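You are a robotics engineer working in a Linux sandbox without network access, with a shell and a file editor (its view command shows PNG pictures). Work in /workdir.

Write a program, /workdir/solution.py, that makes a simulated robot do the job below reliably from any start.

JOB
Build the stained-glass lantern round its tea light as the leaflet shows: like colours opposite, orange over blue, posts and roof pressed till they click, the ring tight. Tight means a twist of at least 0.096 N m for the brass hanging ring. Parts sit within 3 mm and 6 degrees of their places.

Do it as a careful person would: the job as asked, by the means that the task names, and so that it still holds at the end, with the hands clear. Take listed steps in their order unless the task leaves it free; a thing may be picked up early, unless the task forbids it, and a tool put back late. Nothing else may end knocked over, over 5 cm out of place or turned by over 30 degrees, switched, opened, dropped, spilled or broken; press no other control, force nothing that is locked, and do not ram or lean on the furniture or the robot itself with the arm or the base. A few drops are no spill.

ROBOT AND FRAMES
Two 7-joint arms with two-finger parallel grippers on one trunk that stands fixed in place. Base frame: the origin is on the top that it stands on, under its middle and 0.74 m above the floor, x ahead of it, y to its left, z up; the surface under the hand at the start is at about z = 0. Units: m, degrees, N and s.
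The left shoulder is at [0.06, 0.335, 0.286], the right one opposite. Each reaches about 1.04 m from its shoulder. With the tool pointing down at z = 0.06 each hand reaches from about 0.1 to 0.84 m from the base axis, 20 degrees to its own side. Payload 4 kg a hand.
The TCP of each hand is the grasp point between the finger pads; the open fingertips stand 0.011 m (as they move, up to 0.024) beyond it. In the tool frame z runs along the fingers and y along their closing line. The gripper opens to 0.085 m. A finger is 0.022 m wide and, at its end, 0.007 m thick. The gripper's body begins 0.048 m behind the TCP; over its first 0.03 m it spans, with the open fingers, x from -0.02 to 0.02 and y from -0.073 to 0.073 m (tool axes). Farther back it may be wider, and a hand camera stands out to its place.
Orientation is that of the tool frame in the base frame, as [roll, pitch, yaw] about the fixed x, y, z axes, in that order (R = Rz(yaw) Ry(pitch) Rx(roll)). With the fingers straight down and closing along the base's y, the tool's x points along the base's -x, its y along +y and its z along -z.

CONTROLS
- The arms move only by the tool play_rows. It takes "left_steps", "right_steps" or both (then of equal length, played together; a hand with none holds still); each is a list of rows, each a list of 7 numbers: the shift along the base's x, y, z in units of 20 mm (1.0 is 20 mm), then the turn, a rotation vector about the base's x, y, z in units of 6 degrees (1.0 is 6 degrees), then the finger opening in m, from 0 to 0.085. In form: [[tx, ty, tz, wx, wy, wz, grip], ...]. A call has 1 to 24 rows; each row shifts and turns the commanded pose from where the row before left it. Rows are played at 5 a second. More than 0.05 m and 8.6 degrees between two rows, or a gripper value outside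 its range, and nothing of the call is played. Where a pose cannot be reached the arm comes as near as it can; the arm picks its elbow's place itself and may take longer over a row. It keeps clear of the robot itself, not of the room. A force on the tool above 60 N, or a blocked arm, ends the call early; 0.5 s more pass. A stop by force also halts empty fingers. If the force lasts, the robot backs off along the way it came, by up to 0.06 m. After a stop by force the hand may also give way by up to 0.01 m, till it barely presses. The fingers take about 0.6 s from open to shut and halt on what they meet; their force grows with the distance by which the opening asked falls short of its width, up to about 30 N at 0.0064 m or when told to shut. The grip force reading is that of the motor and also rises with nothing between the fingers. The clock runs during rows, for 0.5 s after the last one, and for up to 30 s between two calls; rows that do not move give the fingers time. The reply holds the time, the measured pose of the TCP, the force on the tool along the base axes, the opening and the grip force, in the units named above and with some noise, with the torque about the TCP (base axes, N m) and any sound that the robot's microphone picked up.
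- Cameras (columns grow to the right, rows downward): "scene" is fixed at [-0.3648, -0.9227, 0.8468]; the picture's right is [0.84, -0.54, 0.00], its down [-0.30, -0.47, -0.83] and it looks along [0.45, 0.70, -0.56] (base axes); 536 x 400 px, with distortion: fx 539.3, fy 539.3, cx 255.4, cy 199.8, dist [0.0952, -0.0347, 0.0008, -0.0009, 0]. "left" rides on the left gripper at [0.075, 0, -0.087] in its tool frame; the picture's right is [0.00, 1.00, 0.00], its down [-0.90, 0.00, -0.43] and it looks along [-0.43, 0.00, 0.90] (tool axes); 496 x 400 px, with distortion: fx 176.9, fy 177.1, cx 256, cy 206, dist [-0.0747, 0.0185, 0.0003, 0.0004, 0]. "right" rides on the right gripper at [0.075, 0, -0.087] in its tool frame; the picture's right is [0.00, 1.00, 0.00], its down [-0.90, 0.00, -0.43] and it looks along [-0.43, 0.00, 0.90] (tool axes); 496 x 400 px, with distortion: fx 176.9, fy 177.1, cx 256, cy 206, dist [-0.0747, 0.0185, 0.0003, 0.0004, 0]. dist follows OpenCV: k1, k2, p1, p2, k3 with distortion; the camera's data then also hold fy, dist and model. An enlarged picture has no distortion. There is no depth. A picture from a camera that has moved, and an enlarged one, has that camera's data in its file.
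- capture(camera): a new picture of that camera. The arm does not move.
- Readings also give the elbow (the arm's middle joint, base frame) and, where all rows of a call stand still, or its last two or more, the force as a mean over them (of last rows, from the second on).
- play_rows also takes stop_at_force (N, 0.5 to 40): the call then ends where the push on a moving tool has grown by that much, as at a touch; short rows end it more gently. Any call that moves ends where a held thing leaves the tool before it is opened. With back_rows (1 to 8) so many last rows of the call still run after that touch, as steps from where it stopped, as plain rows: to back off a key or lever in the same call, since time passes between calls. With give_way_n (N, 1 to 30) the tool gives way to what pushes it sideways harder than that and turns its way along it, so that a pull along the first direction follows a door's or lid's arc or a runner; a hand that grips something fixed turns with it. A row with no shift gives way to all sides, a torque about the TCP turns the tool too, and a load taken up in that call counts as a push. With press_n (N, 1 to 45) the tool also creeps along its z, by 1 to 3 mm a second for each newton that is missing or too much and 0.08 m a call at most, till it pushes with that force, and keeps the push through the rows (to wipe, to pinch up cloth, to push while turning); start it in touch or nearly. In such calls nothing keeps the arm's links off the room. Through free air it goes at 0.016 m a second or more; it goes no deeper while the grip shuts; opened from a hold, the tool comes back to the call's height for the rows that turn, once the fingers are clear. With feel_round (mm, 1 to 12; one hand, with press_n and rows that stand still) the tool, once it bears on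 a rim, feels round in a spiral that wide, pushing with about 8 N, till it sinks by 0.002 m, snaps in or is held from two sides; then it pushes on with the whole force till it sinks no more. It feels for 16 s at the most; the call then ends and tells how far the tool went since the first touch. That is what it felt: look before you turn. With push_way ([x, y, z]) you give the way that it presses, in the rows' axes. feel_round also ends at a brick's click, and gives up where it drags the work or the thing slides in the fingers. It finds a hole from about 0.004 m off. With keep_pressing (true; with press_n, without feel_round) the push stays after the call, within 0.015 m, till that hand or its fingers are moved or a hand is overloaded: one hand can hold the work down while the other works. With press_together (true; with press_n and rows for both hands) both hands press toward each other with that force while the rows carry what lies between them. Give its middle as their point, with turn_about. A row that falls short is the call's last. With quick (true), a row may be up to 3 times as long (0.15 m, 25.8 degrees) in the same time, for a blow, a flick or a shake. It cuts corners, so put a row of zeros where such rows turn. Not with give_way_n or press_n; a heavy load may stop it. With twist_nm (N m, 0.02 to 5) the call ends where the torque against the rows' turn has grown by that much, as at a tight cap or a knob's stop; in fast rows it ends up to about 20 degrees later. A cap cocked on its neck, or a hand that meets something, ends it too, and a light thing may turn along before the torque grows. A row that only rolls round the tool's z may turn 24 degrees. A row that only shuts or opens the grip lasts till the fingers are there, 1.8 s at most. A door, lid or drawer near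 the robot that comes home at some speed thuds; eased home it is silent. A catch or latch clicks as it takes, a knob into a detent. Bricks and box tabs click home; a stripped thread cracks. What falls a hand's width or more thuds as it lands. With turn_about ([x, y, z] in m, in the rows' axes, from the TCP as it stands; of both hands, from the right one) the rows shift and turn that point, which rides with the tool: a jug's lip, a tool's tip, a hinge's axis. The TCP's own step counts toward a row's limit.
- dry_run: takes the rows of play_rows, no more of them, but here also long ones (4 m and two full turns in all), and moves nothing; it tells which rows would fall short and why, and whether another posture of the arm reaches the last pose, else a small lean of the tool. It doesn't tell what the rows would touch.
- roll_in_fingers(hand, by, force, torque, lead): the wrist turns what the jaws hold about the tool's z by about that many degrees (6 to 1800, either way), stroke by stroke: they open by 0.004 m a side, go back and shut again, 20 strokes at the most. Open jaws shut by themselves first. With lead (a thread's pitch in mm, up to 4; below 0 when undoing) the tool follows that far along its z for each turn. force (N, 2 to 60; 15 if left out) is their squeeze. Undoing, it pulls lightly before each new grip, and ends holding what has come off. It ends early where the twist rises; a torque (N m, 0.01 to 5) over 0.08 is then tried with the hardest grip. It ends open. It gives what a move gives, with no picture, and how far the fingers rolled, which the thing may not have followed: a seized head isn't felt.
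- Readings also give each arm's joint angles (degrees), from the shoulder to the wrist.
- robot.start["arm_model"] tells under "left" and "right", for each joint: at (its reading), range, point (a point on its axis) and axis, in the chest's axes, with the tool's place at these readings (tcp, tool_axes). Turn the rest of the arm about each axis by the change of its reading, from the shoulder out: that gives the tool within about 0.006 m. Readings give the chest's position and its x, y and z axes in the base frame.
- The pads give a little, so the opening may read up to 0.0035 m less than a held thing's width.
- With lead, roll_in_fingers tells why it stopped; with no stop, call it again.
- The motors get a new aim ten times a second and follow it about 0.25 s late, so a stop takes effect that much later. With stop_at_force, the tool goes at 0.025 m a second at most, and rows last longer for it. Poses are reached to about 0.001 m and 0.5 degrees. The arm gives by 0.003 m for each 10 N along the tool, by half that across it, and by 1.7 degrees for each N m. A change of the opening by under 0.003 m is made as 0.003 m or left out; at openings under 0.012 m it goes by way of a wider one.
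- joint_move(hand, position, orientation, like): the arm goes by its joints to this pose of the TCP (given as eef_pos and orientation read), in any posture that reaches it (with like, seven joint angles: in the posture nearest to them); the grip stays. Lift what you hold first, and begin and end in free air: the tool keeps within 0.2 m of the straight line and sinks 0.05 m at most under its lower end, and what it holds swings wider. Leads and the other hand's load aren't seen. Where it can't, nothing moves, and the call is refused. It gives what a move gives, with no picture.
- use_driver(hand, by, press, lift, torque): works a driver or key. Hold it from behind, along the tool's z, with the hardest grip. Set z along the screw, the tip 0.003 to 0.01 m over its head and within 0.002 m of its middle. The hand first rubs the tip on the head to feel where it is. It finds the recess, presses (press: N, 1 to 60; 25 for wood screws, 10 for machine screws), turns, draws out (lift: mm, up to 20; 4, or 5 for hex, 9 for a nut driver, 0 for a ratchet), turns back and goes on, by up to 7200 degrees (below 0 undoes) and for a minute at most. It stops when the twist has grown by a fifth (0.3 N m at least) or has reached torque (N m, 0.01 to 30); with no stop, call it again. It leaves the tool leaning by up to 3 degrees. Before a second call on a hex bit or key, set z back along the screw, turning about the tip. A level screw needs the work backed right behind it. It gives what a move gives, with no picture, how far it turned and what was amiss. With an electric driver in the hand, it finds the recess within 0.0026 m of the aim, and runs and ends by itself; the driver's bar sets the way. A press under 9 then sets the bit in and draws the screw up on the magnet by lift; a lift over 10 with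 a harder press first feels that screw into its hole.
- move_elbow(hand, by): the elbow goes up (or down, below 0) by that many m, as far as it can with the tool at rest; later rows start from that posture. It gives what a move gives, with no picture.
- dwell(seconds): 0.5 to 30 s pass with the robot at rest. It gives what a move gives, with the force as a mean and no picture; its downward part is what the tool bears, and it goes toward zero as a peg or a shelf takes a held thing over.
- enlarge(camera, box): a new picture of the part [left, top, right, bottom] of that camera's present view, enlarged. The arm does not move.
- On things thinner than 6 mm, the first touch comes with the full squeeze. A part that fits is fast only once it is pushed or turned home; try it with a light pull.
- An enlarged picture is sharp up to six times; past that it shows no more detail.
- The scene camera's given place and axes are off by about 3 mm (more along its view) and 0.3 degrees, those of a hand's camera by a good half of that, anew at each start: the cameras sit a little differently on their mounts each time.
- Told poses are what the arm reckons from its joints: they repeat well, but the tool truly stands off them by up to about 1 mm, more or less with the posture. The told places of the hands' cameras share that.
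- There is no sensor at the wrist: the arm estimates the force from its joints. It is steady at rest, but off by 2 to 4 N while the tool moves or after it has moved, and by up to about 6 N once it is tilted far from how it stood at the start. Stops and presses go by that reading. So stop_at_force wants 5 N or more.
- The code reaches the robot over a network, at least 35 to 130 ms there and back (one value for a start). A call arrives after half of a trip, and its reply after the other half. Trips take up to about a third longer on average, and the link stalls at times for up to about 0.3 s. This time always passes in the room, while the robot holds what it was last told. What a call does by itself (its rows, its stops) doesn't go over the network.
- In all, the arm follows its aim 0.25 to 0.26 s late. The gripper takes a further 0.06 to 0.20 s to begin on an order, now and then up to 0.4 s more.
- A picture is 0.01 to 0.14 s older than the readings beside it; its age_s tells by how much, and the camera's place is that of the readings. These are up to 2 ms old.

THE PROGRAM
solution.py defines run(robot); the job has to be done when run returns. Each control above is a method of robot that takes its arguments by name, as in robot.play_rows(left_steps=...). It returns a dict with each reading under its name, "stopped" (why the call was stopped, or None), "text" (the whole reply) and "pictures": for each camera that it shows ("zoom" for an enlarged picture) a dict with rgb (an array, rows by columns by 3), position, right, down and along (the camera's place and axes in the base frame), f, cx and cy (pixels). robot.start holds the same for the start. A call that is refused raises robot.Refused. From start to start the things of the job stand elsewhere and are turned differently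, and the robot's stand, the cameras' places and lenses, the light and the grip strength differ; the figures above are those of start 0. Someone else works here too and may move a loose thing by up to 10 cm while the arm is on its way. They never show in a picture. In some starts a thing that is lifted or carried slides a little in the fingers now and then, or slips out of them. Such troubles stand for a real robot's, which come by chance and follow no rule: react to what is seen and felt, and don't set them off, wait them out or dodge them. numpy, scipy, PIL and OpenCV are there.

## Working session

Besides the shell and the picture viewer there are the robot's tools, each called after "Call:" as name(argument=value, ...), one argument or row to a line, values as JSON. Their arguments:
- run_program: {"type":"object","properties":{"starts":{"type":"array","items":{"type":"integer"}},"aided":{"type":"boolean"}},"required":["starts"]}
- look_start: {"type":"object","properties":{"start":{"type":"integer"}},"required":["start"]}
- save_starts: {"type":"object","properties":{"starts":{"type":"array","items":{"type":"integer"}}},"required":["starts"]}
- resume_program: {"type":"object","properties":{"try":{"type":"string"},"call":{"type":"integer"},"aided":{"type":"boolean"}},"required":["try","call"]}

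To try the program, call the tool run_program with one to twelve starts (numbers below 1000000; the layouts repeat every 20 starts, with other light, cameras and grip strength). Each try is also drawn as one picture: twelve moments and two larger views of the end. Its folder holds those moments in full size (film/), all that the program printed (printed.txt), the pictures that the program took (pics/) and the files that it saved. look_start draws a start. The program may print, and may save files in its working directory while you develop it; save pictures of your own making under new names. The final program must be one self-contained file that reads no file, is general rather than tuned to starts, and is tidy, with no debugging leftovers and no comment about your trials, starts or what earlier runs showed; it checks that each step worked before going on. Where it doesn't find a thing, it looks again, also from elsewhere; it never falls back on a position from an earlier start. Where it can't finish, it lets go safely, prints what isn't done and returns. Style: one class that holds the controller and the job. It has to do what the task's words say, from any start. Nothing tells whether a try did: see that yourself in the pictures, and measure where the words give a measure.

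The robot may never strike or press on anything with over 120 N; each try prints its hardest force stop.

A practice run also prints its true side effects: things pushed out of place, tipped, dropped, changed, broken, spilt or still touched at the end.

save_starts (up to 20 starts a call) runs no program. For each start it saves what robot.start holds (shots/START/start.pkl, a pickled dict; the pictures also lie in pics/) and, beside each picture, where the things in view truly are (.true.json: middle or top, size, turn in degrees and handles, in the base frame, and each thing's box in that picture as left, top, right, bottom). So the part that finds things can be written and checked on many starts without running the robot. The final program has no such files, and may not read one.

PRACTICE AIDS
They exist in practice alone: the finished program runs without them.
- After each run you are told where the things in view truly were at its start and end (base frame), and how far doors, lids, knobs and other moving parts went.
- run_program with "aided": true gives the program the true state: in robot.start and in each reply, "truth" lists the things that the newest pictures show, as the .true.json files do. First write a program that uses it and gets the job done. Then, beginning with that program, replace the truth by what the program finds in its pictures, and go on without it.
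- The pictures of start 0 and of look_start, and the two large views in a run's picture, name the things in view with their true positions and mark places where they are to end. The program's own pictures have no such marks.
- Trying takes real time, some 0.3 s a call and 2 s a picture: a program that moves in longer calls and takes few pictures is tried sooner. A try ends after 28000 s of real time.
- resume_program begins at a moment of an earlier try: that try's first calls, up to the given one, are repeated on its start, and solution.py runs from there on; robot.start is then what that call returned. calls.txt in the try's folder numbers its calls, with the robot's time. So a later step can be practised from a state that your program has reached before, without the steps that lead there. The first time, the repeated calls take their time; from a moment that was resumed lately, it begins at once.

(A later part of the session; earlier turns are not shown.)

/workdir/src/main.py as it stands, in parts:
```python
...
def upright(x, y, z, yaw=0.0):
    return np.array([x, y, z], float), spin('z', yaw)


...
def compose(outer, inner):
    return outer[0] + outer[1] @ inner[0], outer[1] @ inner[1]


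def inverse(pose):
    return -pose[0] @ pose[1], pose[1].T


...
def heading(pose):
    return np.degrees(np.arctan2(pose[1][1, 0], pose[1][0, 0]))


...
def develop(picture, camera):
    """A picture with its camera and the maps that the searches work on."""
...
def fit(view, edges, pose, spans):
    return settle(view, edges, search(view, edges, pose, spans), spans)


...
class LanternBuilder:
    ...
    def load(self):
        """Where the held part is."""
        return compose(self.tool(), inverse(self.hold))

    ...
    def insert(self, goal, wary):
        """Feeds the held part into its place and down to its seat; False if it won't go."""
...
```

```bash
cd /workdir; cat > /tmp/pw.py <<'E'
import cv2,pickle,numpy as np,sys,glob
sys.path.insert(0,'src')
import main as M
np.set_printoptions(precision=1,suppress=True,linewidth=200)
for run in sys.argv[1:]:
    print('##',run)
    for f in sorted(glob.glob(f'runs/{run}/p*_sight.pkl')):
        step=int(f.split('/')[-1].split('_')[1])
        if not 5<=step<=17: continue
        r=pickle.load(open(f,'rb')); pic=dict(r['pic'],rgb=cv2.imread(f[:-3]+'png')[:,:,::-1])
        v=M.develop(pic,r['camera']); L=r['found']; o=[]
        for x,y in M.CORNERS:
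            P=M.compose(L,M.upright(x,y,M.POST_TOP))
            s,q=M.fit(v,M.CROSS,P,{M.ALONG:2.5,M.ACROSS:2.5,M.YAW:8})
            d=M.compose(M.inverse(P),s)
            o.append(f'{d[0][0]:4.1f},{d[0][1]:4.1f} {M.heading(d):4.1f}' if q>0.35 else '      -       ')
        print(f.split('/')[-1][:7],f'L {L[0][0]:.1f} {L[0][1]:.1f} {M.heading(L):4.1f} |',' | '.join(o))
E
python3 /tmp/pw.py 032_start317 032_start307 032_start311 032_start303
```

```text
## 032_start317
p044_05 L 230.3 -50.6  0.0 | -0.1,-0.1  0.3 |  0.0, 0.1  0.4 |  0.1,-0.1  0.8 | -0.0, 0.1  0.2
p050_06 L 230.4 -50.3  0.0 | -0.1,-0.2 -0.0 |  0.0, 0.1  0.4 |  0.1,-0.2  0.2 |  0.0, 0.1  0.3
p056_07 L 229.2 -49.9 -0.0 | -0.0,-0.1 -0.0 |  0.0, 0.1  0.6 |  0.0, 0.0  0.5 | -0.0,-0.0  0.3
p062_08 L 229.5 -49.9 -0.0 | -0.1,-0.1 -0.2 | -0.0, 0.1  0.4 |  0.1,-0.0  1.2 |  0.0, 0.0  0.1
p065_08 L 229.3 -49.8  0.0 |  0.0,-0.1 -0.3 |  0.0, 0.0  0.0 | -0.0, 0.0  1.1 | -0.1,-0.0  0.1
p071_09 L 230.2 -50.2  0.0 | -0.1,-0.1  0.2 |  0.0, 0.1  0.3 |  0.1,-0.2  0.5 | -0.1, 0.1  0.1
p077_10 L 230.2 -50.4  0.0 | -0.1,-0.2  0.5 |  0.0, 0.2  0.4 |  0.2,-0.2  0.5 |  0.0, 0.2  0.0
p084_11 L 229.6 -49.7  0.0 | -0.0,-0.1 -0.3 | -0.0, 0.1  0.8 |  0.1,-0.0  0.5 | -0.0,-0.0  0.1
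p090_12 L 229.8 -49.8  0.0 | -0.0,-0.1 -0.4 |  0.0, 0.1  0.5 |  0.1,-0.0  0.6 | -0.1,-0.0  0.0
p096_13 L 230.7 -49.4  0.1 | -0.1,-0.1  0.2 | -0.1, 0.2  0.1 |  0.1,-0.2  0.9 |  0.0, 0.3  0.5
p099_13 L 230.9 -49.5  0.0 | -0.1,-0.1  0.1 | -0.1, 0.2  0.1 |  0.1,-0.3  0.7 |  0.1, 0.4  0.1
p105_14 L 230.7 -49.7  0.1 | -0.1,-0.1  0.3 | -0.1, 0.3 -0.2 |  0.3,-0.3  0.6 |  0.2, 0.5  0.3
p108_14 L 230.9 -49.6  0.1 | -0.0,-0.1  0.4 | -0.1, 0.2 -0.1 |  0.1,-0.1  0.3 |  0.0, 0.4 -0.1
p111_14 L 230.8 -49.7  0.1 | -0.1,-0.1  0.3 | -0.0, 0.3  0.2 |  0.1,-0.3  0.8 |  0.1, 0.3  0.4
p114_14 L 230.7 -49.6  0.1 | -0.1,-0.1  0.2 | -0.1, 0.3 -0.0 |  0.2,-0.2  0.5 |  0.1, 0.4  0.4
p117_14 L 231.0 -49.7  0.0 | -0.1,-0.1  0.3 | -0.1, 0.2  0.0 |  0.2,-0.3  0.7 |  0.1, 0.3  0.5
p120_14 L 230.9 -49.6  0.1 | -0.1,-0.1  0.4 | -0.1, 0.2 -0.3 |  0.1,-0.3  1.0 |  0.0, 0.5  0.2
p123_14 L 230.4 -49.9  0.3 | -0.0,-0.1  0.2 | -0.1, 0.2  0.3 |  0.1,-0.4  4.1 |  0.1, 0.4 -1.2
p129_15 L 230.2 -49.7  0.2 | -0.1,-0.1  0.0 | -0.1, 0.2  0.2 |  0.1,-0.3  4.3 |  0.2, 0.1 -0.8
p135_16 L 230.1 -49.8  0.3 | -0.1,-0.2  0.1 | -0.1, 0.2  0.2 |  0.2,-0.3  4.2 |  0.3, 0.3 -1.4
p138_16 L 229.9 -49.5  0.2 | -0.1,-0.2  0.0 | -0.1, 0.2  0.1 |  0.1,-0.3  3.6 |  0.2, 0.4 -0.6
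p144_17 L 230.6 -49.5  0.4 |       -        |       -        |  0.0,-0.4  4.1 | -0.0, 0.2 -1.2
## 032_start307
p044_05 L 229.5 -50.6  0.2 |  0.0,-0.2  0.6 | -0.1, 0.1  0.7 |  0.0,-0.5  0.1 |  0.1, 0.1 -0.0
p047_05 L 229.3 -50.6  0.2 |  0.1,-0.1  0.6 |  0.1, 0.1  0.7 | -0.1,-0.6  0.1 | -0.0, 0.0  0.1
p050_05 L 229.6 -50.5  0.2 |  0.0,-0.2 -0.2 | -0.0, 0.1  0.9 |  0.0,-0.5 -0.1 |  0.0, 0.3  0.5
p056_06 L 229.6 -50.5  0.2 | -0.0,-0.2  0.7 | -0.0, 0.1  0.7 | -0.0,-0.6  0.6 |  0.1, 0.1  0.1
p062_07 L 229.0 -49.7  0.2 |  0.0,-0.1  0.4 | -0.1, 0.1  0.6 | -0.1,-0.4  0.6 |  0.0, 0.1  0.1
p068_08 L 229.0 -49.7  0.2 |  0.1,-0.1  0.4 | -0.1, 0.1  0.6 | -0.1,-0.3  0.6 |  0.0, 0.2  0.1
p074_09 L 229.7 -50.7  0.2 |  0.1,-0.1  0.5 |  0.1, 0.1  0.8 | -0.2,-0.3  0.4 | -0.1, 0.1 -0.0
p080_10 L 229.6 -50.7  0.2 |  0.1,-0.1  0.4 | -0.1, 0.2  0.6 | -0.0,-0.3 -0.0 |  0.0, 0.3  0.1
p087_11 L 229.0 -50.0  0.2 |  0.1,-0.0  0.1 | -0.1, 0.0  1.1 | -0.1,-0.3  1.4 |  0.0, 0.2 -0.2
p093_12 L 228.8 -49.8  0.2 |  0.1,-0.0 -0.2 | -0.1, 0.0  0.8 | -0.1,-0.2  0.7 |  0.0, 0.2 -0.0
p099_13 L 229.8 -49.3  0.2 |  0.2, 0.1  0.3 |  0.0,-0.0  0.2 | -0.3,-0.2  0.9 | -0.3, 0.2 -0.5
p105_14 L 229.7 -49.2  0.3 |  0.2, 0.0  0.6 |  0.0, 0.0  0.3 | -0.1,-0.3  1.0 | -0.1, 0.2  0.1
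p111_15 L 229.5 -49.6  0.3 |  0.2, 0.0  0.2 |  0.1,-0.1  0.3 | -0.1,-0.2  0.6 | -0.1, 0.2  0.4
p114_15 L 229.3 -49.7  0.2 |  0.3, 0.1  0.4 |  0.1,-0.1 -0.1 | -0.1,-0.2  0.5 | -0.1, 0.2  0.3
p120_16 L 229.6 -49.7  0.2 |  0.2, 0.1  0.2 |  0.1,-0.0  0.4 | -0.1,-0.2  0.6 | -0.1, 0.2  0.2
p126_17 L 229.5 -49.7  0.2 |       -        |       -        | -0.0,-0.2  0.5 |  0.0, 0.1  0.5
## 032_start311
p044_05 L 229.5 -50.4 -0.1 |  0.0,-0.0 -0.4 |  0.1, 0.0  0.4 | -0.1,-0.1 -0.0 | -0.1, 0.0 -0.4
p050_06 L 229.5 -50.5 -0.2 |  0.1,-0.1 -0.1 |  0.0, 0.1  0.4 | -0.0,-0.1 -0.0 | -0.1, 0.1 -0.6
p056_07 L 229.2 -49.9 -0.1 |  0.0, 0.0 -0.7 |  0.0, 0.1  0.2 |  0.0, 0.0 -0.2 | -0.1,-0.3 -0.4
p062_08 L 229.2 -50.0 -0.2 |  0.1, 0.0 -0.7 |  0.0, 0.0  0.3 | -0.0, 0.0  0.4 | -0.1,-0.4 -0.4
p068_09 L 229.3 -50.3 -0.2 |  0.1, 0.0 -0.3 |  0.1, 0.0  0.6 | -0.1, 0.0  0.6 | -0.1,-0.4 -0.4
p077_10 L 229.6 -50.4 -0.1 |  0.1,-0.0 -0.5 |  0.1, 0.1  0.5 | -0.0, 0.1 -0.0 | -0.1,-0.3 -0.8
p083_11 L 229.0 -49.8 -0.1 |  0.1, 0.0 -0.6 |  0.1,-0.1  0.4 | -0.1, 0.1  0.4 | -0.1,-0.4 -0.4
p089_12 L 229.0 -50.1 -0.1 |  0.1, 0.0 -0.8 |  0.1,-0.0  0.5 | -0.0, 0.1  0.1 | -0.1,-0.4 -0.6
p095_13 L 229.6 -49.5  0.0 |  0.2, 0.0 -0.4 |  0.1, 0.0  0.2 | -0.1, 0.0 -0.0 | -0.2,-0.4  0.1
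p101_14 L 229.4 -49.5  0.0 |  0.1,-0.0 -0.2 |  0.1, 0.0  0.3 | -0.1, 0.0 -0.0 | -0.2,-0.4 -0.5
p107_15 L 229.2 -50.0 -0.1 |  0.1, 0.1 -0.6 |  0.2,-0.1  0.4 | -0.1, 0.1 -0.1 | -0.2,-0.5 -0.4
p113_16 L 229.4 -50.0 -0.0 |  0.1, 0.0 -0.6 |  0.1,-0.0  0.3 | -0.1, 0.0 -0.3 | -0.1,-0.3 -0.2
p119_17 L 229.0 -50.1 -0.2 |       -        |       -        |  0.0, 0.0  0.1 |  0.0,-0.4  0.4
## 032_start303
p044_05 L 229.8 -49.9  0.1 |  0.0,-0.2  0.2 | -0.0, 0.1  0.2 | -0.0,-0.1  0.5 | -0.0, 0.0 -0.3
p050_06 L 230.0 -50.0  0.2 |  0.1,-0.0  0.6 |  0.1, 0.0  0.2 | -0.1,-0.1  0.8 | -0.1,-0.0 -0.4
p056_07 L 229.6 -50.2  0.1 | -0.1,-0.0  0.0 |  0.0, 0.1  0.0 |  0.0,-0.0  1.0 | -0.0, 0.0 -0.4
p062_08 L 229.5 -49.8  0.1 |  0.0,-0.0 -0.2 | -0.1, 0.1 -0.0 | -0.0,-0.0  0.9 | -0.0, 0.0 -0.5
p068_09 L 229.9 -50.2  0.2 |  0.0,-0.1  0.2 |  0.0, 0.1  0.3 |  0.0,-0.1  0.6 | -0.0, 0.1 -0.5
p074_10 L 230.0 -50.1  0.1 |  0.1, 0.0  0.2 |  0.1, 0.1  0.1 | -0.2,-0.0  0.6 | -0.1,-0.0 -0.5
p080_11 L 229.3 -49.9  0.2 | -0.0,-0.0 -0.2 | -0.0, 0.0  0.2 |  0.0,-0.1  1.0 |  0.0, 0.1 -0.4
p086_12 L 229.5 -49.8  0.2 |  0.0, 0.0 -0.3 |  0.1,-0.0  0.2 | -0.0, 0.0  1.1 | -0.1,-0.0 -0.2
p092_13 L 229.3 -48.8  0.1 |  0.1, 0.0  0.4 |  0.0, 0.0  0.1 | -0.1,-0.0  1.0 | -0.1, 0.0  0.2
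p098_14 L 229.4 -48.6  0.0 |  0.1, 0.2  0.2 |  0.1,-0.1 -0.2 | -0.4, 0.0  1.1 | -0.2,-0.1 -0.5
p104_15 L 229.0 -49.2  0.1 |  0.0, 0.0  0.2 |  0.0, 0.0 -0.3 | -0.1,-0.0  0.8 | -0.1,-0.0  0.5
p110_16 L 229.1 -49.1  0.0 |  0.1,-0.0  0.2 |  0.0, 0.0  0.3 | -0.0,-0.0  1.0 | -0.0, 0.0 -0.3
p116_17 L 228.9 -49.0  0.0 |       -        |       -        |  0.0,-0.1  0.8 |  0.0, 0.1  0.1
```

```bash
cd /workdir; ls; ls runs | tail -15; wc -l src/main.py; cat dev/mk.sh
```

```text
dev
pics
runs
shots
solution.py
src
start0
031_start229
031_start236
031_start238
032_start218
032_start300
032_start301
032_start303
032_start304
032_start305
032_start307
032_start310
032_start311
032_start313
032_start315
032_start317
1317 src/main.py
#!/bin/bash
cd /workdir; if [ "$1" = final ]; then cp src/main.py solution.py; else cat src/main.py dev/debug.py $@ > solution.py; fi; python3 -m pyflakes solution.py 2>/dev/null | grep -v redefinition; python3 -c "import ast;ast.parse(open('/workdir/solution.py').read())"
```

```bash
cd /workdir; sed -n 1,480p src/main.py
```

```text
"""Builds the stained-glass lantern round its tea light.

Lengths are in mm, angles in degrees and forces in N. A pose is (origin, axes). A part's origin is
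the middle of its foot, with x along the part and away from the hand's camera; the lantern's origin
is the middle of its base's top.
"""
from collections import namedtuple
from contextlib import suppress
from itertools import combinations, product

import cv2
import numpy as np
from scipy.optimize import differential_evolution
from scipy.spatial.transform import Rotation

UP = np.array([0.0, 0.0, 1.0])
ALONG, ACROSS, HEIGHT, ROLL, TILT, YAW = range(6)


# ---------------------------------------------------------------- geometry

def spin(axis, degrees):
    return Rotation.from_euler(axis, degrees, degrees=True).as_matrix()


def upright(x, y, z, yaw=0.0):
    return np.array([x, y, z], float), spin('z', yaw)


def pointing_down(yaw, pitch):
    return spin('z', yaw) @ np.diag([-1.0, 1.0, -1.0]) @ spin('y', pitch)


def compose(outer, inner):
    return outer[0] + outer[1] @ inner[0], outer[1] @ inner[1]


def inverse(pose):
    return -pose[0] @ pose[1], pose[1].T


def moved(pose, change):
    """The pose shifted and turned in its own frame."""
    return compose(pose, (change[:3], Rotation.from_rotvec(np.radians(change[3:])).as_matrix()))


def difference(start, end):
    """The shift and the rotation vector that lead from one pose to the other."""
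    return end[0] - start[0], np.degrees(Rotation.from_matrix(end[1] @ start[1].T).as_rotvec())


def raised(pose, by):
    return pose[0] + by * UP, pose[1]


def backed(tool, by):
    """The tool's pose drawn back along its fingers."""
    return tool[0] - by * tool[1][:, 2], tool[1]


def turned(pose, degrees):
    return pose[0], spin('z', degrees) @ pose[1]


def at_height(pose, z):
    return raised(pose, z - pose[0][2])


def distance(a, b):
    return np.linalg.norm(a[0][:2] - b[0][:2])


def heading(pose):
    return np.degrees(np.arctan2(pose[1][1, 0], pose[1][0, 0]))


def unit(vector):
    return vector / (np.linalg.norm(vector) + 1e-9)


def wrap(degrees, period):
    return (degrees + period / 2) % period - period / 2


# ---------------------------------------------------------------- outlines: arrays of short straight pieces

def lines(*ends):
    pieces = []
    for a, b in np.array(ends, float):
        count = int(np.clip(np.linalg.norm(b - a) / 2, 3, 10))
        stops = a + np.linspace(0.12, 0.88, count + 1)[:, None] * (b - a)
        pieces += zip(stops[:-1], stops[1:])
    return np.array(pieces)


def oblong(length, width, z):
    corners = [(i * length / 2, j * width / 2, z) for i, j in ((1, 1), (-1, 1), (-1, -1), (1, -1))]
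    return lines(*zip(corners, corners[1:] + corners[:1]))


def arc(radius, z, start=0, end=360, count=36):
    angles = np.radians(np.linspace(start, end, count + 1))
    stops = np.stack([radius * np.cos(angles), radius * np.sin(angles), np.full_like(angles, z)], 1)
    return np.stack([stops[:-1], stops[1:]], 1)


def joined(*outlines):
    return np.concatenate(outlines)


def mirrored(edges):
    return joined(edges, edges * [1, -1, 1])


def repeated(edges, times):
    return joined(*(edges @ spin('z', 360 * i / times).T for i in range(times)))


def pane_ends(height):
    return lines(*(((x, -1.55, height), (x, 1.55, height)) for x in (-38, 38)))


def pane_edges(height):
    """The top of a pane, with its short ends counted twice."""
    return joined(*2 * [pane_ends(height)], mirrored(lines(((-38, 1.55, height), (38, 1.55, height)))))


def boxes(*blocks):
    """The edges of blocks given as (half sizes, middle), and for each piece the way out of its block."""
    pieces, outward = [], []
    for half, middle in blocks:
        for a, b in combinations(np.array(list(product((-1, 1), repeat=3))), 2):
            if (a != b).sum() == 1:
                count = int(np.ceil(np.linalg.norm((a - b) * half) / 10))
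                stops = np.linspace(a, b, count + 1) * half + middle
                pieces += zip(stops[:-1], stops[1:])
                outward += [(a + b) / 2] * count
    return np.array(pieces), np.array(outward)


# ---------------------------------------------------------------- pictures

def develop(picture, camera):
    """A picture with its camera and the maps that the searches work on."""
    rgb = picture['rgb'].astype(np.float32)
    log = np.log(cv2.GaussianBlur(rgb, (0, 0), 0.8) + 8)
    grey = rgb.mean(2)
    planes = np.dstack([grey, rgb[..., 0] - rgb[..., 1], rgb[..., 2] - rgb[..., 1]])
    planes = cv2.GaussianBlur(planes, (0, 0), 0.8)
    level = cv2.GaussianBlur(grey, (0, 0), 5) + 15
    gu, gv = (cv2.Sobel(planes, cv2.CV_32F, *way) / (8 * level[..., None]) for way in ((1, 0), (0, 1)))
    return {'camera': camera, 'f': picture['f'], 'centre': np.array([picture['cx'], picture['cy']]),
            'tint': np.dstack([log[..., 0] - log[..., 1], log[..., 2] - log[..., 1], log.mean(2)]),
            'planes': planes, 'slopes': np.dstack([(gu * gu).sum(2), (gu * gv).sum(2), (gv * gv).sum(2)])}


def project(view, points):
    local = (points - view['camera'][0]) @ view['camera'][1]
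    return view['centre'] + view['f'] * local[..., :2] / local[..., 2:]


def on_level(view, pixels, z):
    eye, axes = view['camera']
    rays = (pixels - view['centre']) / view['f'] @ axes.T[:2] + axes.T[2]
    return eye + rays * (z - eye[2]) / rays[..., 2:]


def sample(image, pixels):
    """The image at the nearest pixels; zero outside it."""
    u, v = np.rint(pixels[..., 0]).astype(int), np.rint(pixels[..., 1]).astype(int)
    inside = (u >= 0) & (u < image.shape[1]) & (v >= 0) & (v < image.shape[0])
    return image[v * inside, u * inside] * inside[..., None]


def support(view, pixels, normals):
    """From -1 to 1: how clearly the picture has an edge at these pixels that faces these ways."""
    s = sample(view['slopes'], pixels)
    nu, nv = normals[..., 0], normals[..., 1]
    across = np.maximum(s[..., 0] * nu * nu + 2 * s[..., 1] * nu * nv + s[..., 2] * nv * nv, 0)
    a, b = np.sqrt(across), np.sqrt(np.maximum(s[..., 0] + s[..., 2] - across, 0))
    return (a - b) / (a + b + 0.03)


def drawn(view, edges, pose):
    """Middles, normals and halves of an outline's pieces in the picture."""
    ends = project(view, pose[0] + edges @ pose[1].T)
    halves = (ends[:, 1] - ends[:, 0]) / 2
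    normals = halves[:, ::-1] * [1, -1] / (np.linalg.norm(halves, axis=1, keepdims=True) + 1e-9)
    return ends.mean(1), normals, halves


def rates(view, edges, pose, ways):
    """How the pieces move in the picture with each way in which the pose may change."""
    here = drawn(view, edges, pose)[0]
    return np.stack([(drawn(view, edges, moved(pose, np.eye(6)[w] * 1e-3))[0] - here) / 1e-3 for w in ways], -1)


def search(view, edges, pose, spans):
    """The pose within the spans at which the picture best supports the outline."""
    speed = dict(zip(spans, np.linalg.norm(rates(view, edges, pose, spans), axis=1).max(0)))
    grids = {w: np.linspace(-span, span, 2 * int(np.ceil(span * speed[w] / 1.6)) + 1) for w, span in spans.items()}
    slides = [w for w in spans if w < ROLL]
    shifts = np.stack(np.meshgrid(*(grids[w] for w in slides)), -1).reshape(-1, len(slides))
    remoteness = ((shifts / [spans[w] for w in slides]) ** 2).sum(1)
    turning = max(ROLL, *spans)
    best = (-np.inf, pose)
    for angle in grids.get(turning, [0.0]):
        trial = moved(pose, np.eye(6)[turning] * angle)
        middles, normals, _ = drawn(view, edges, trial)
        pixels = middles + np.einsum('nkw,gw->gnk', rates(view, edges, trial, slides), shifts)
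        score = support(view, pixels, normals).mean(1) - 0.02 * (remoteness + (angle / spans.get(turning, 1)) ** 2)
        if score.max() > best[0]:
            best = (score.max(), moved(trial, shifts[score.argmax()] @ np.eye(6)[slides]))
    return best[1]


def settle(view, edges, pose, spans):
    """Draws the outline onto the picture's edges to a fraction of a pixel; gives the pose and its support."""
    steps = np.arange(-3.5, 3.6, 0.5)
    done = np.zeros(len(spans))
    stiffness = np.diag([(0.5 / span) ** 2 for span in spans.values()])
    for width in (2.0, 1.5, 1.2, 1.2):
        middles, normals, halves = drawn(view, edges, pose)
        grid = middles[:, None] + steps[:, None] * normals[:, None]
        profile = sum(cv2.remap(view['planes'], (grid + t * halves[:, None]).astype(np.float32), None,
                                cv2.INTER_LINEAR, borderMode=cv2.BORDER_REPLICATE) for t in (-0.7, 0, 0.7))
        slope = np.linalg.norm(profile[:, 2:] - profile[:, :-2], axis=2)
        peak = np.clip((slope * np.exp(-(steps[1:-1] / width) ** 2 / 4)).argmax(1), 1, slope.shape[1] - 2)
        a, b, c = (slope[np.arange(len(peak)), peak + i] for i in (-1, 0, 1))
        miss = steps[1:-1][peak] + 0.5 * np.clip((c - a) / np.maximum(2 * (2 * b - a - c), 1e-6), -2, 2)
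        trust = np.maximum(support(view, middles + miss[:, None] * normals, normals), 0) ** 2
        gain = np.einsum('nkw,nk->nw', rates(view, edges, pose, spans), normals)
        step = np.zeros(len(spans))
        for _ in range(4):
            weight = trust / (1 + ((miss - gain @ step) / (0.5 * width)) ** 2)
            step = np.linalg.solve(gain.T @ (gain * weight[:, None]) + stiffness,
                                   gain.T @ (weight * miss) - stiffness @ done)
        done += step
        pose = moved(pose, step @ np.eye(6)[list(spans)])
    return pose, support(view, *drawn(view, edges, pose)[:2]).mean()


def fit(view, edges, pose, spans):
    return settle(view, edges, search(view, edges, pose, spans), spans)


def coloured(view, colour):
    """Where the picture has this colour; its tints count from that of the wood."""
    red, blue, light = np.moveaxis(view['tint'], 2, 0)
    return {'wood': (abs(red - 0.04) < 0.14) & (abs(blue) < 0.13),
            'copper': (red > 0.17) & (blue < -0.03) & (blue > -1.3 * red),
            'yellow': (blue < -0.25) & (blue < -1.2 * red) & (red > -0.05),
            'red': (red > 0.05) & (red + 0.7 * np.maximum(blue, 0) > 0.42) & (blue > -0.3 * red),
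            'green': (red < -0.35) & (blue < 0.1),
            'blue': (blue > 0.45) & (blue - red > 0.8),
            'white': (light > 0.15) & (blue - red > 0.15),
            'grey': (light < -0.35) & (blue > 0.05) & (0.15 < blue - red) & (blue - red < 0.8)}[colour]


def share(view, colour, edges, pose):
    """How much of the outline lies on this colour."""
    return sample(coloured(view, colour)[..., None], drawn(view, edges, pose)[0]).mean()


def masked(view, colour, hidden):
    """One where the picture has this colour, but not over the hull of the hidden points."""
    mask = coloured(view, colour).astype(np.uint8)
    if hidden is not None:
        cv2.fillConvexPoly(mask, cv2.convexHull(project(view, hidden).astype(np.int32)), 0)
    return cv2.morphologyEx(mask, cv2.MORPH_CLOSE, np.ones((3, 3)))


def patches(view, mask):
    """The rims of those patches of the mask that lie on wood."""
    wood = coloured(view, 'wood')
    for rim in cv2.findContours(mask, cv2.RETR_EXTERNAL, cv2.CHAIN_APPROX_NONE)[0]:
        if len(rim) > 25:
            around = cv2.drawContours(np.zeros_like(mask), [rim], 0, 1, 16) > mask
            if wood[around].mean() > 0.3:
                yield rim[:, 0]


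def likeness(views, body, places, axes, gap):
    """For many poses of a body: how far its silhouettes have edges, with its colour inside them and not outside."""
    pieces, outward = body
    points = joined(pieces[:, 0], pieces[:, 1], pieces.mean(1) - gap * outward, pieces.mean(1) + gap * outward)
    points = places[:, None] + points @ axes.transpose(0, 2, 1)
    total = 0
    for view in views:
        a, b, inner, outer = np.split(project(view, points), 4, 1)
        length = np.linalg.norm(b - a, axis=2) + 1e-9
        on_silhouette = np.sign(np.einsum('ni,nij->nj', view['camera'][0] - places, axes)) @ outward.T == 0
        score = (support(view, (a + b) / 2, (b - a)[..., ::-1] * [1, -1] / length[..., None])
                 + (sample(view['mask'], inner) - 0.6 * sample(view['mask'], outer))[..., 0])
        total = total + np.average(score, 1, length * on_silhouette + 1e-9)
    return total / len(views)


def blurred(view, by):
    """The view with its edges and its mask spread out by about so many mm."""
    sigma = by * view['f'] / view['camera'][0][2]
    return {**view, 'slopes': cv2.GaussianBlur(view['slopes'], (0, 0), sigma),
            'mask': cv2.GaussianBlur(view['mask'].astype(np.float32), (0, 0), sigma)[..., None]}


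def match(views, body, seeds, chance):
    """The pose of a body's middle that suits the masked views best, however it lies, and its likeness.

    Random poses at the seeds climb by ever smaller steps while the worst of them drop out."""
    half = np.abs(body[0]).max((0, 1))
    reach = np.sqrt(half @ half - half ** 2)

    def varied(places, axes, changes):
        return places + changes[:, :3] * [1, 1, 2], axes @ Rotation.from_rotvec(changes[:, 3:] / reach).as_matrix()

    places, axes = seeds, Rotation.from_quat(chance.normal(size=(len(seeds), 4))).as_matrix()
    for count, step in ((300, 2.5), (120, 1.8), (40, 1.2), (15, 0.7)):
        soft = [blurred(view, step) for view in views]
        scores = likeness(soft, body, places, axes, 1 + step)
        best = np.argsort(-scores)[:count]
        places, axes, scores = places[best], axes[best], scores[best]
        for _ in range(50):
            new_places, new_axes = varied(places, axes, chance.normal(0, step, (len(places), 6)))
            new_scores = likeness(soft, body, new_places, new_axes, 1 + step)
            won = new_scores > scores
            places[won], axes[won], scores[won] = new_places[won], new_axes[won], new_scores[won]
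    place, axes = places[scores.argmax()], axes[scores.argmax()]
    soft = [blurred(view, 0.4) for view in views]
    polish = differential_evolution(lambda changes: -likeness(soft, body, *varied(place, axes, changes.T), 1.2),
                                    [(-4, 4)] * 6, x0=np.zeros(6), maxiter=60, tol=0, seed=0, polish=False,
                                    updating='deferred', vectorized=True)
    place, axes = varied(place, axes, polish.x[None])
    return (place[0], axes[0]), -polish.fun


# ---------------------------------------------------------------- the kit

PITCH = 42
BASE_HEIGHT = 14
POST_TOP = 104
ROOF_SEAT = 98.4
NUT_HEIGHT = 12
CORNERS = [(PITCH, PITCH), (PITCH, -PITCH), (-PITCH, PITCH), (-PITCH, -PITCH)]

SOCKET = oblong(8.9, 8.9, 0)
CROSS = repeated(mirrored(lines(((7.9, 2.17, 0), (7.9, 7.9, 0)), ((7.9, 2.17, 0), (3.3, 2.17, 0)),
                                ((3.3, 0, 0), (3.3, 2.17, 0)))), 4)
BASE_EDGES = joined(oblong(106, 106, 0), *(SOCKET + (x, y, 0) for x, y in CORNERS))
POST_TOPS = joined(*(CROSS + (x, y, POST_TOP) for x, y in CORNERS))
NEAR_POST_TOPS = POST_TOPS[POST_TOPS[:, 0, 0] < 0]
POST_EDGES = joined(CROSS + (0, 0, 112), mirrored(lines(
    ((-7.9, 7.9, 8), (-7.9, 7.9, 112)), ((-7.9, 2.17, 8), (-7.9, 2.17, 112)), ((-7.9, 2.17, 8), (-7.9, 7.9, 8)))))
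BAR_EDGES = repeated(mirrored(lines(((0, 3.52, 10), (32, 3.52, 10)), ((32.9, 1.47, 6), (38.3, 1.47, 6)),
                                    *2 * [((38.3, 0, 6), (38.3, 1.47, 6)), ((32.9, 2.1, 10), (32.9, 3.4, 10))])), 2)
ROOF_EDGES = joined(oblong(112, 112, 7.7), arc(12.9, 53.7, count=30), arc(3.2, 62, count=12))
LOOP_EDGES = mirrored(arc(12.5, 2.05, 10, 190, 14) @ spin('x', 90).T + (0, 0, 26.5))
RING_EDGES = joined(LOOP_EDGES, mirrored(joined(arc(10.4, NUT_HEIGHT, 25, 160, 10), arc(10.4, 0, 115, 160, 4))))
PAD_OPENING = 30
PAD_EDGES = mirrored(lines(((-6, 14.9, 23.6), (7, 14.9, 23.6)), ((11, 21.6, 21), (11, 21.6, -11)),
                           ((10.2, 15.4, 22.1), (10.2, 21.3, 22.1)), ((11, 16.6, 19), (11, 16.6, -12)),
                           ((11, 16.4, -13.15), (11, 21.4, -13.15))))

POST_BODY = boxes(((7.9, 7.9, 52), (0, 0, 4)), ((4, 4, 4), (0, 0, -52)))
BAR_BODY = boxes(((32.9, 3.6, 5), 0), *(((2.6, 1.5, 1), (x, 0, 0)) for x in (-35.5, 35.5)))

# colour, length, width, level: its patch seen from above, and how high over its foot that lies;
# period: the turn after which it looks the same; rest: its foot above the board; top: its height;
# tips: where the fingertips take it (along, up); pitch: the hand's lean; opening, held: the gap before and on it;
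# entry, seat: its foot above the base as it enters its place and as it comes to rest there;
# body: its shape round its middle, for parts that don't stay upright when they fall.
Part = namedtuple('Part', 'name colour length width level period rest top edges tips pitch opening held '
                          'entry seat body', defaults=[None])
BASE = Part('base', 'copper', (95, 130), (95, 125), 0, 90, BASE_HEIGHT, 0, BASE_EDGES, (45, 0), 18, 30, 0, 0, 0)
TEA_LIGHT = Part('tea light', 'white', (28, 44), (28, 44), 15, 0, 0, 16, arc(17.35, 15), (0, 7), 0, 55, 38, 5, 0)
POST = Part('post', 'copper', (12, 170), (12, 50), 112, 90, 2, 112, POST_EDGES, (-5, 70), 18, 32, 16,
            0, -7, POST_BODY)
BLUE = Part('blue pane', 'blue', (65, 100), (2, 42), 38, 180, 0, 60, pane_edges(60), (-5, 30), 10.5, 16, 3,
            104, 0, boxes(((38, 1.5, 30), 0)))
GREEN = BLUE._replace(name='green pane', colour='green')
BAR = Part('glazing bar', 'grey', (55, 88), (3, 18), 6, 180, 8, 10, BAR_EDGES, (-4, -1.5), 20.5, 18, 7.3,
           100, 56, BAR_BODY)
RED = Part('red pane', 'red', (62, 100), (2, 30), 26, 180, 0, 40, pane_edges(40), (-5.5, 15), 20, 16, 3,
           104, 62, boxes(((38, 1.5, 20), 0)))
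ORANGE = RED._replace(name='orange pane', colour='yellow')
PANES = BLUE, GREEN, RED, ORANGE
RACKED = *PANES, BAR
ROOF = Part('roof', 'copper', (100, 140), (95, 130), 8, 90, 0, 62, ROOF_EDGES, (0, 38), 0, 45, 26, 104, 99.5)
RING = Part('ring', 'yellow', (20, 45), (16, 32), 14, 180, 0, 41, RING_EDGES, (0, 5), 0, 45, 21, 160.3, 158.7)
LOOP = RING._replace(tips=(0, NUT_HEIGHT + 3), opening=14)

# The leaflet's steps: each part with its place on the base and whether it lies across the base's x.
FAR_AND_NEAR = [(PITCH, 0, True), (-PITCH, 0, True)]
LEFT_AND_RIGHT = [(0, -PITCH, False), (0, PITCH, False)]
STEPS = [(part, *place) for part, places in (
    (TEA_LIGHT, [(0, 0, False)]), (POST, [(x, y, False) for x, y in CORNERS]),
    (BLUE, FAR_AND_NEAR), (GREEN, LEFT_AND_RIGHT), (BAR, FAR_AND_NEAR + LEFT_AND_RIGHT),
    (ORANGE, FAR_AND_NEAR), (RED, LEFT_AND_RIGHT), (ROOF, [(0, 0, False)]), (RING, [(0, 0, True)])) for place in places]

HOVER = 22
POST_PUSH = 26
ROOF_PUSH = 40
NUDGES = [(0, 0), (0.7, 0), (-0.7, 0), (0, 0.7), (0, -0.7)]
CLEAR = 0.3
END_SPANS = {ALONG: 4, HEIGHT: 8}
THREAD_PITCH = 1.0
RING_STEP = 45
RING_LEAD = 25


def screwed(pose, degrees):
    """The pose turned clockwise and lowered as the ring's thread would lower it."""
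    return raised(turned(pose, -degrees), -THREAD_PITCH * degrees / 360)


# ---------------------------------------------------------------- the hands

SIDES = {'left': 1, 'right': -1}
FINGERTIPS = 24
WRIST = 310
SHOULDER = np.array([60, 335, 286])
HAND_HULL = boxes(((20, 73, 15), (0, 0, -63)), ((40, 40, 70), (0, 0, -150)), ((20, 25, 15), (75, 0, -90)))[0][:, 0]
VIEWPOINTS = [(330, 220, 400), (270, 150, 420), (300, 330, 420), (350, 110, 440)]
HANDOVER = np.array([330.0, 0, 220])
PARKING = np.array([360.0, 320, 310])

# middle: the point between the pads; proper: whether the other hand can then take the part as from its rack.
Grasp = namedtuple('Grasp', 'cost hand middle axes width proper')


def within_reach(pose):
    return 30 < pose[0][0] < 450 and abs(pose[0][1]) < 530


def distinct(spots, apart):
    """Of spots given as (cost, pose): the poses within reach, the cheapest first, none of them twice."""
    poses = [pose for _, pose in sorted(spots, key=lambda spot: spot[0]) if within_reach(pose)]
    return [pose for i, pose in enumerate(poses) if all(distance(pose, other) > apart for other in poses[:i])]


def finger_reach(opening):
    """How far the fingertips stand beyond the TCP."""
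    return FINGERTIPS - 56.9 + np.sqrt(57.2 ** 2 - (opening / 2 - 5.8) ** 2)


def wrist_turn(hand, axes):
    """How far a hand with these axes is turned anticlockwise from the middle of its wrist's range."""
    return wrap(heading((0, axes)) + 180 - 100 * SIDES[hand], 360)


def grip_on(part, rise=0):
    """The tool's pose in the frame of a part that it holds as planned, or so far over that."""
    axes = pointing_down(0, part.pitch)
    return np.array([part.tips[0], 0, part.tips[1] + rise]) - FINGERTIPS * axes[:, 2], axes


def wrong_glass(view, part, pose):
    """Whether the pane with this pose is of another colour than the one wanted."""
    shares = {pane.colour: share(view, pane.colour, part.edges * [0.9, 0, 1], pose) for pane in PANES}
    return part in PANES and shares[part.colour] < max(shares.values())


def headroom(part):
    """How far over its grip the hand stands while it has a close look at a part."""
    return 70 if part is BASE else part.top - part.tips[1] + 15


def depth(part):
    """How far a part can slide down between the fingers before it falls."""
    return NUT_HEIGHT - part.tips[1] if part is RING else part.top - part.tips[1]


def hover(part):
    """How high over other things a part is carried, so that it clears them however far it has slid."""
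    return max(HOVER, depth(part) + 3)


def side_height(part):
    """How high over its foot a part is taken from the side."""
    return 25 if part is POST else part.top / 2
```

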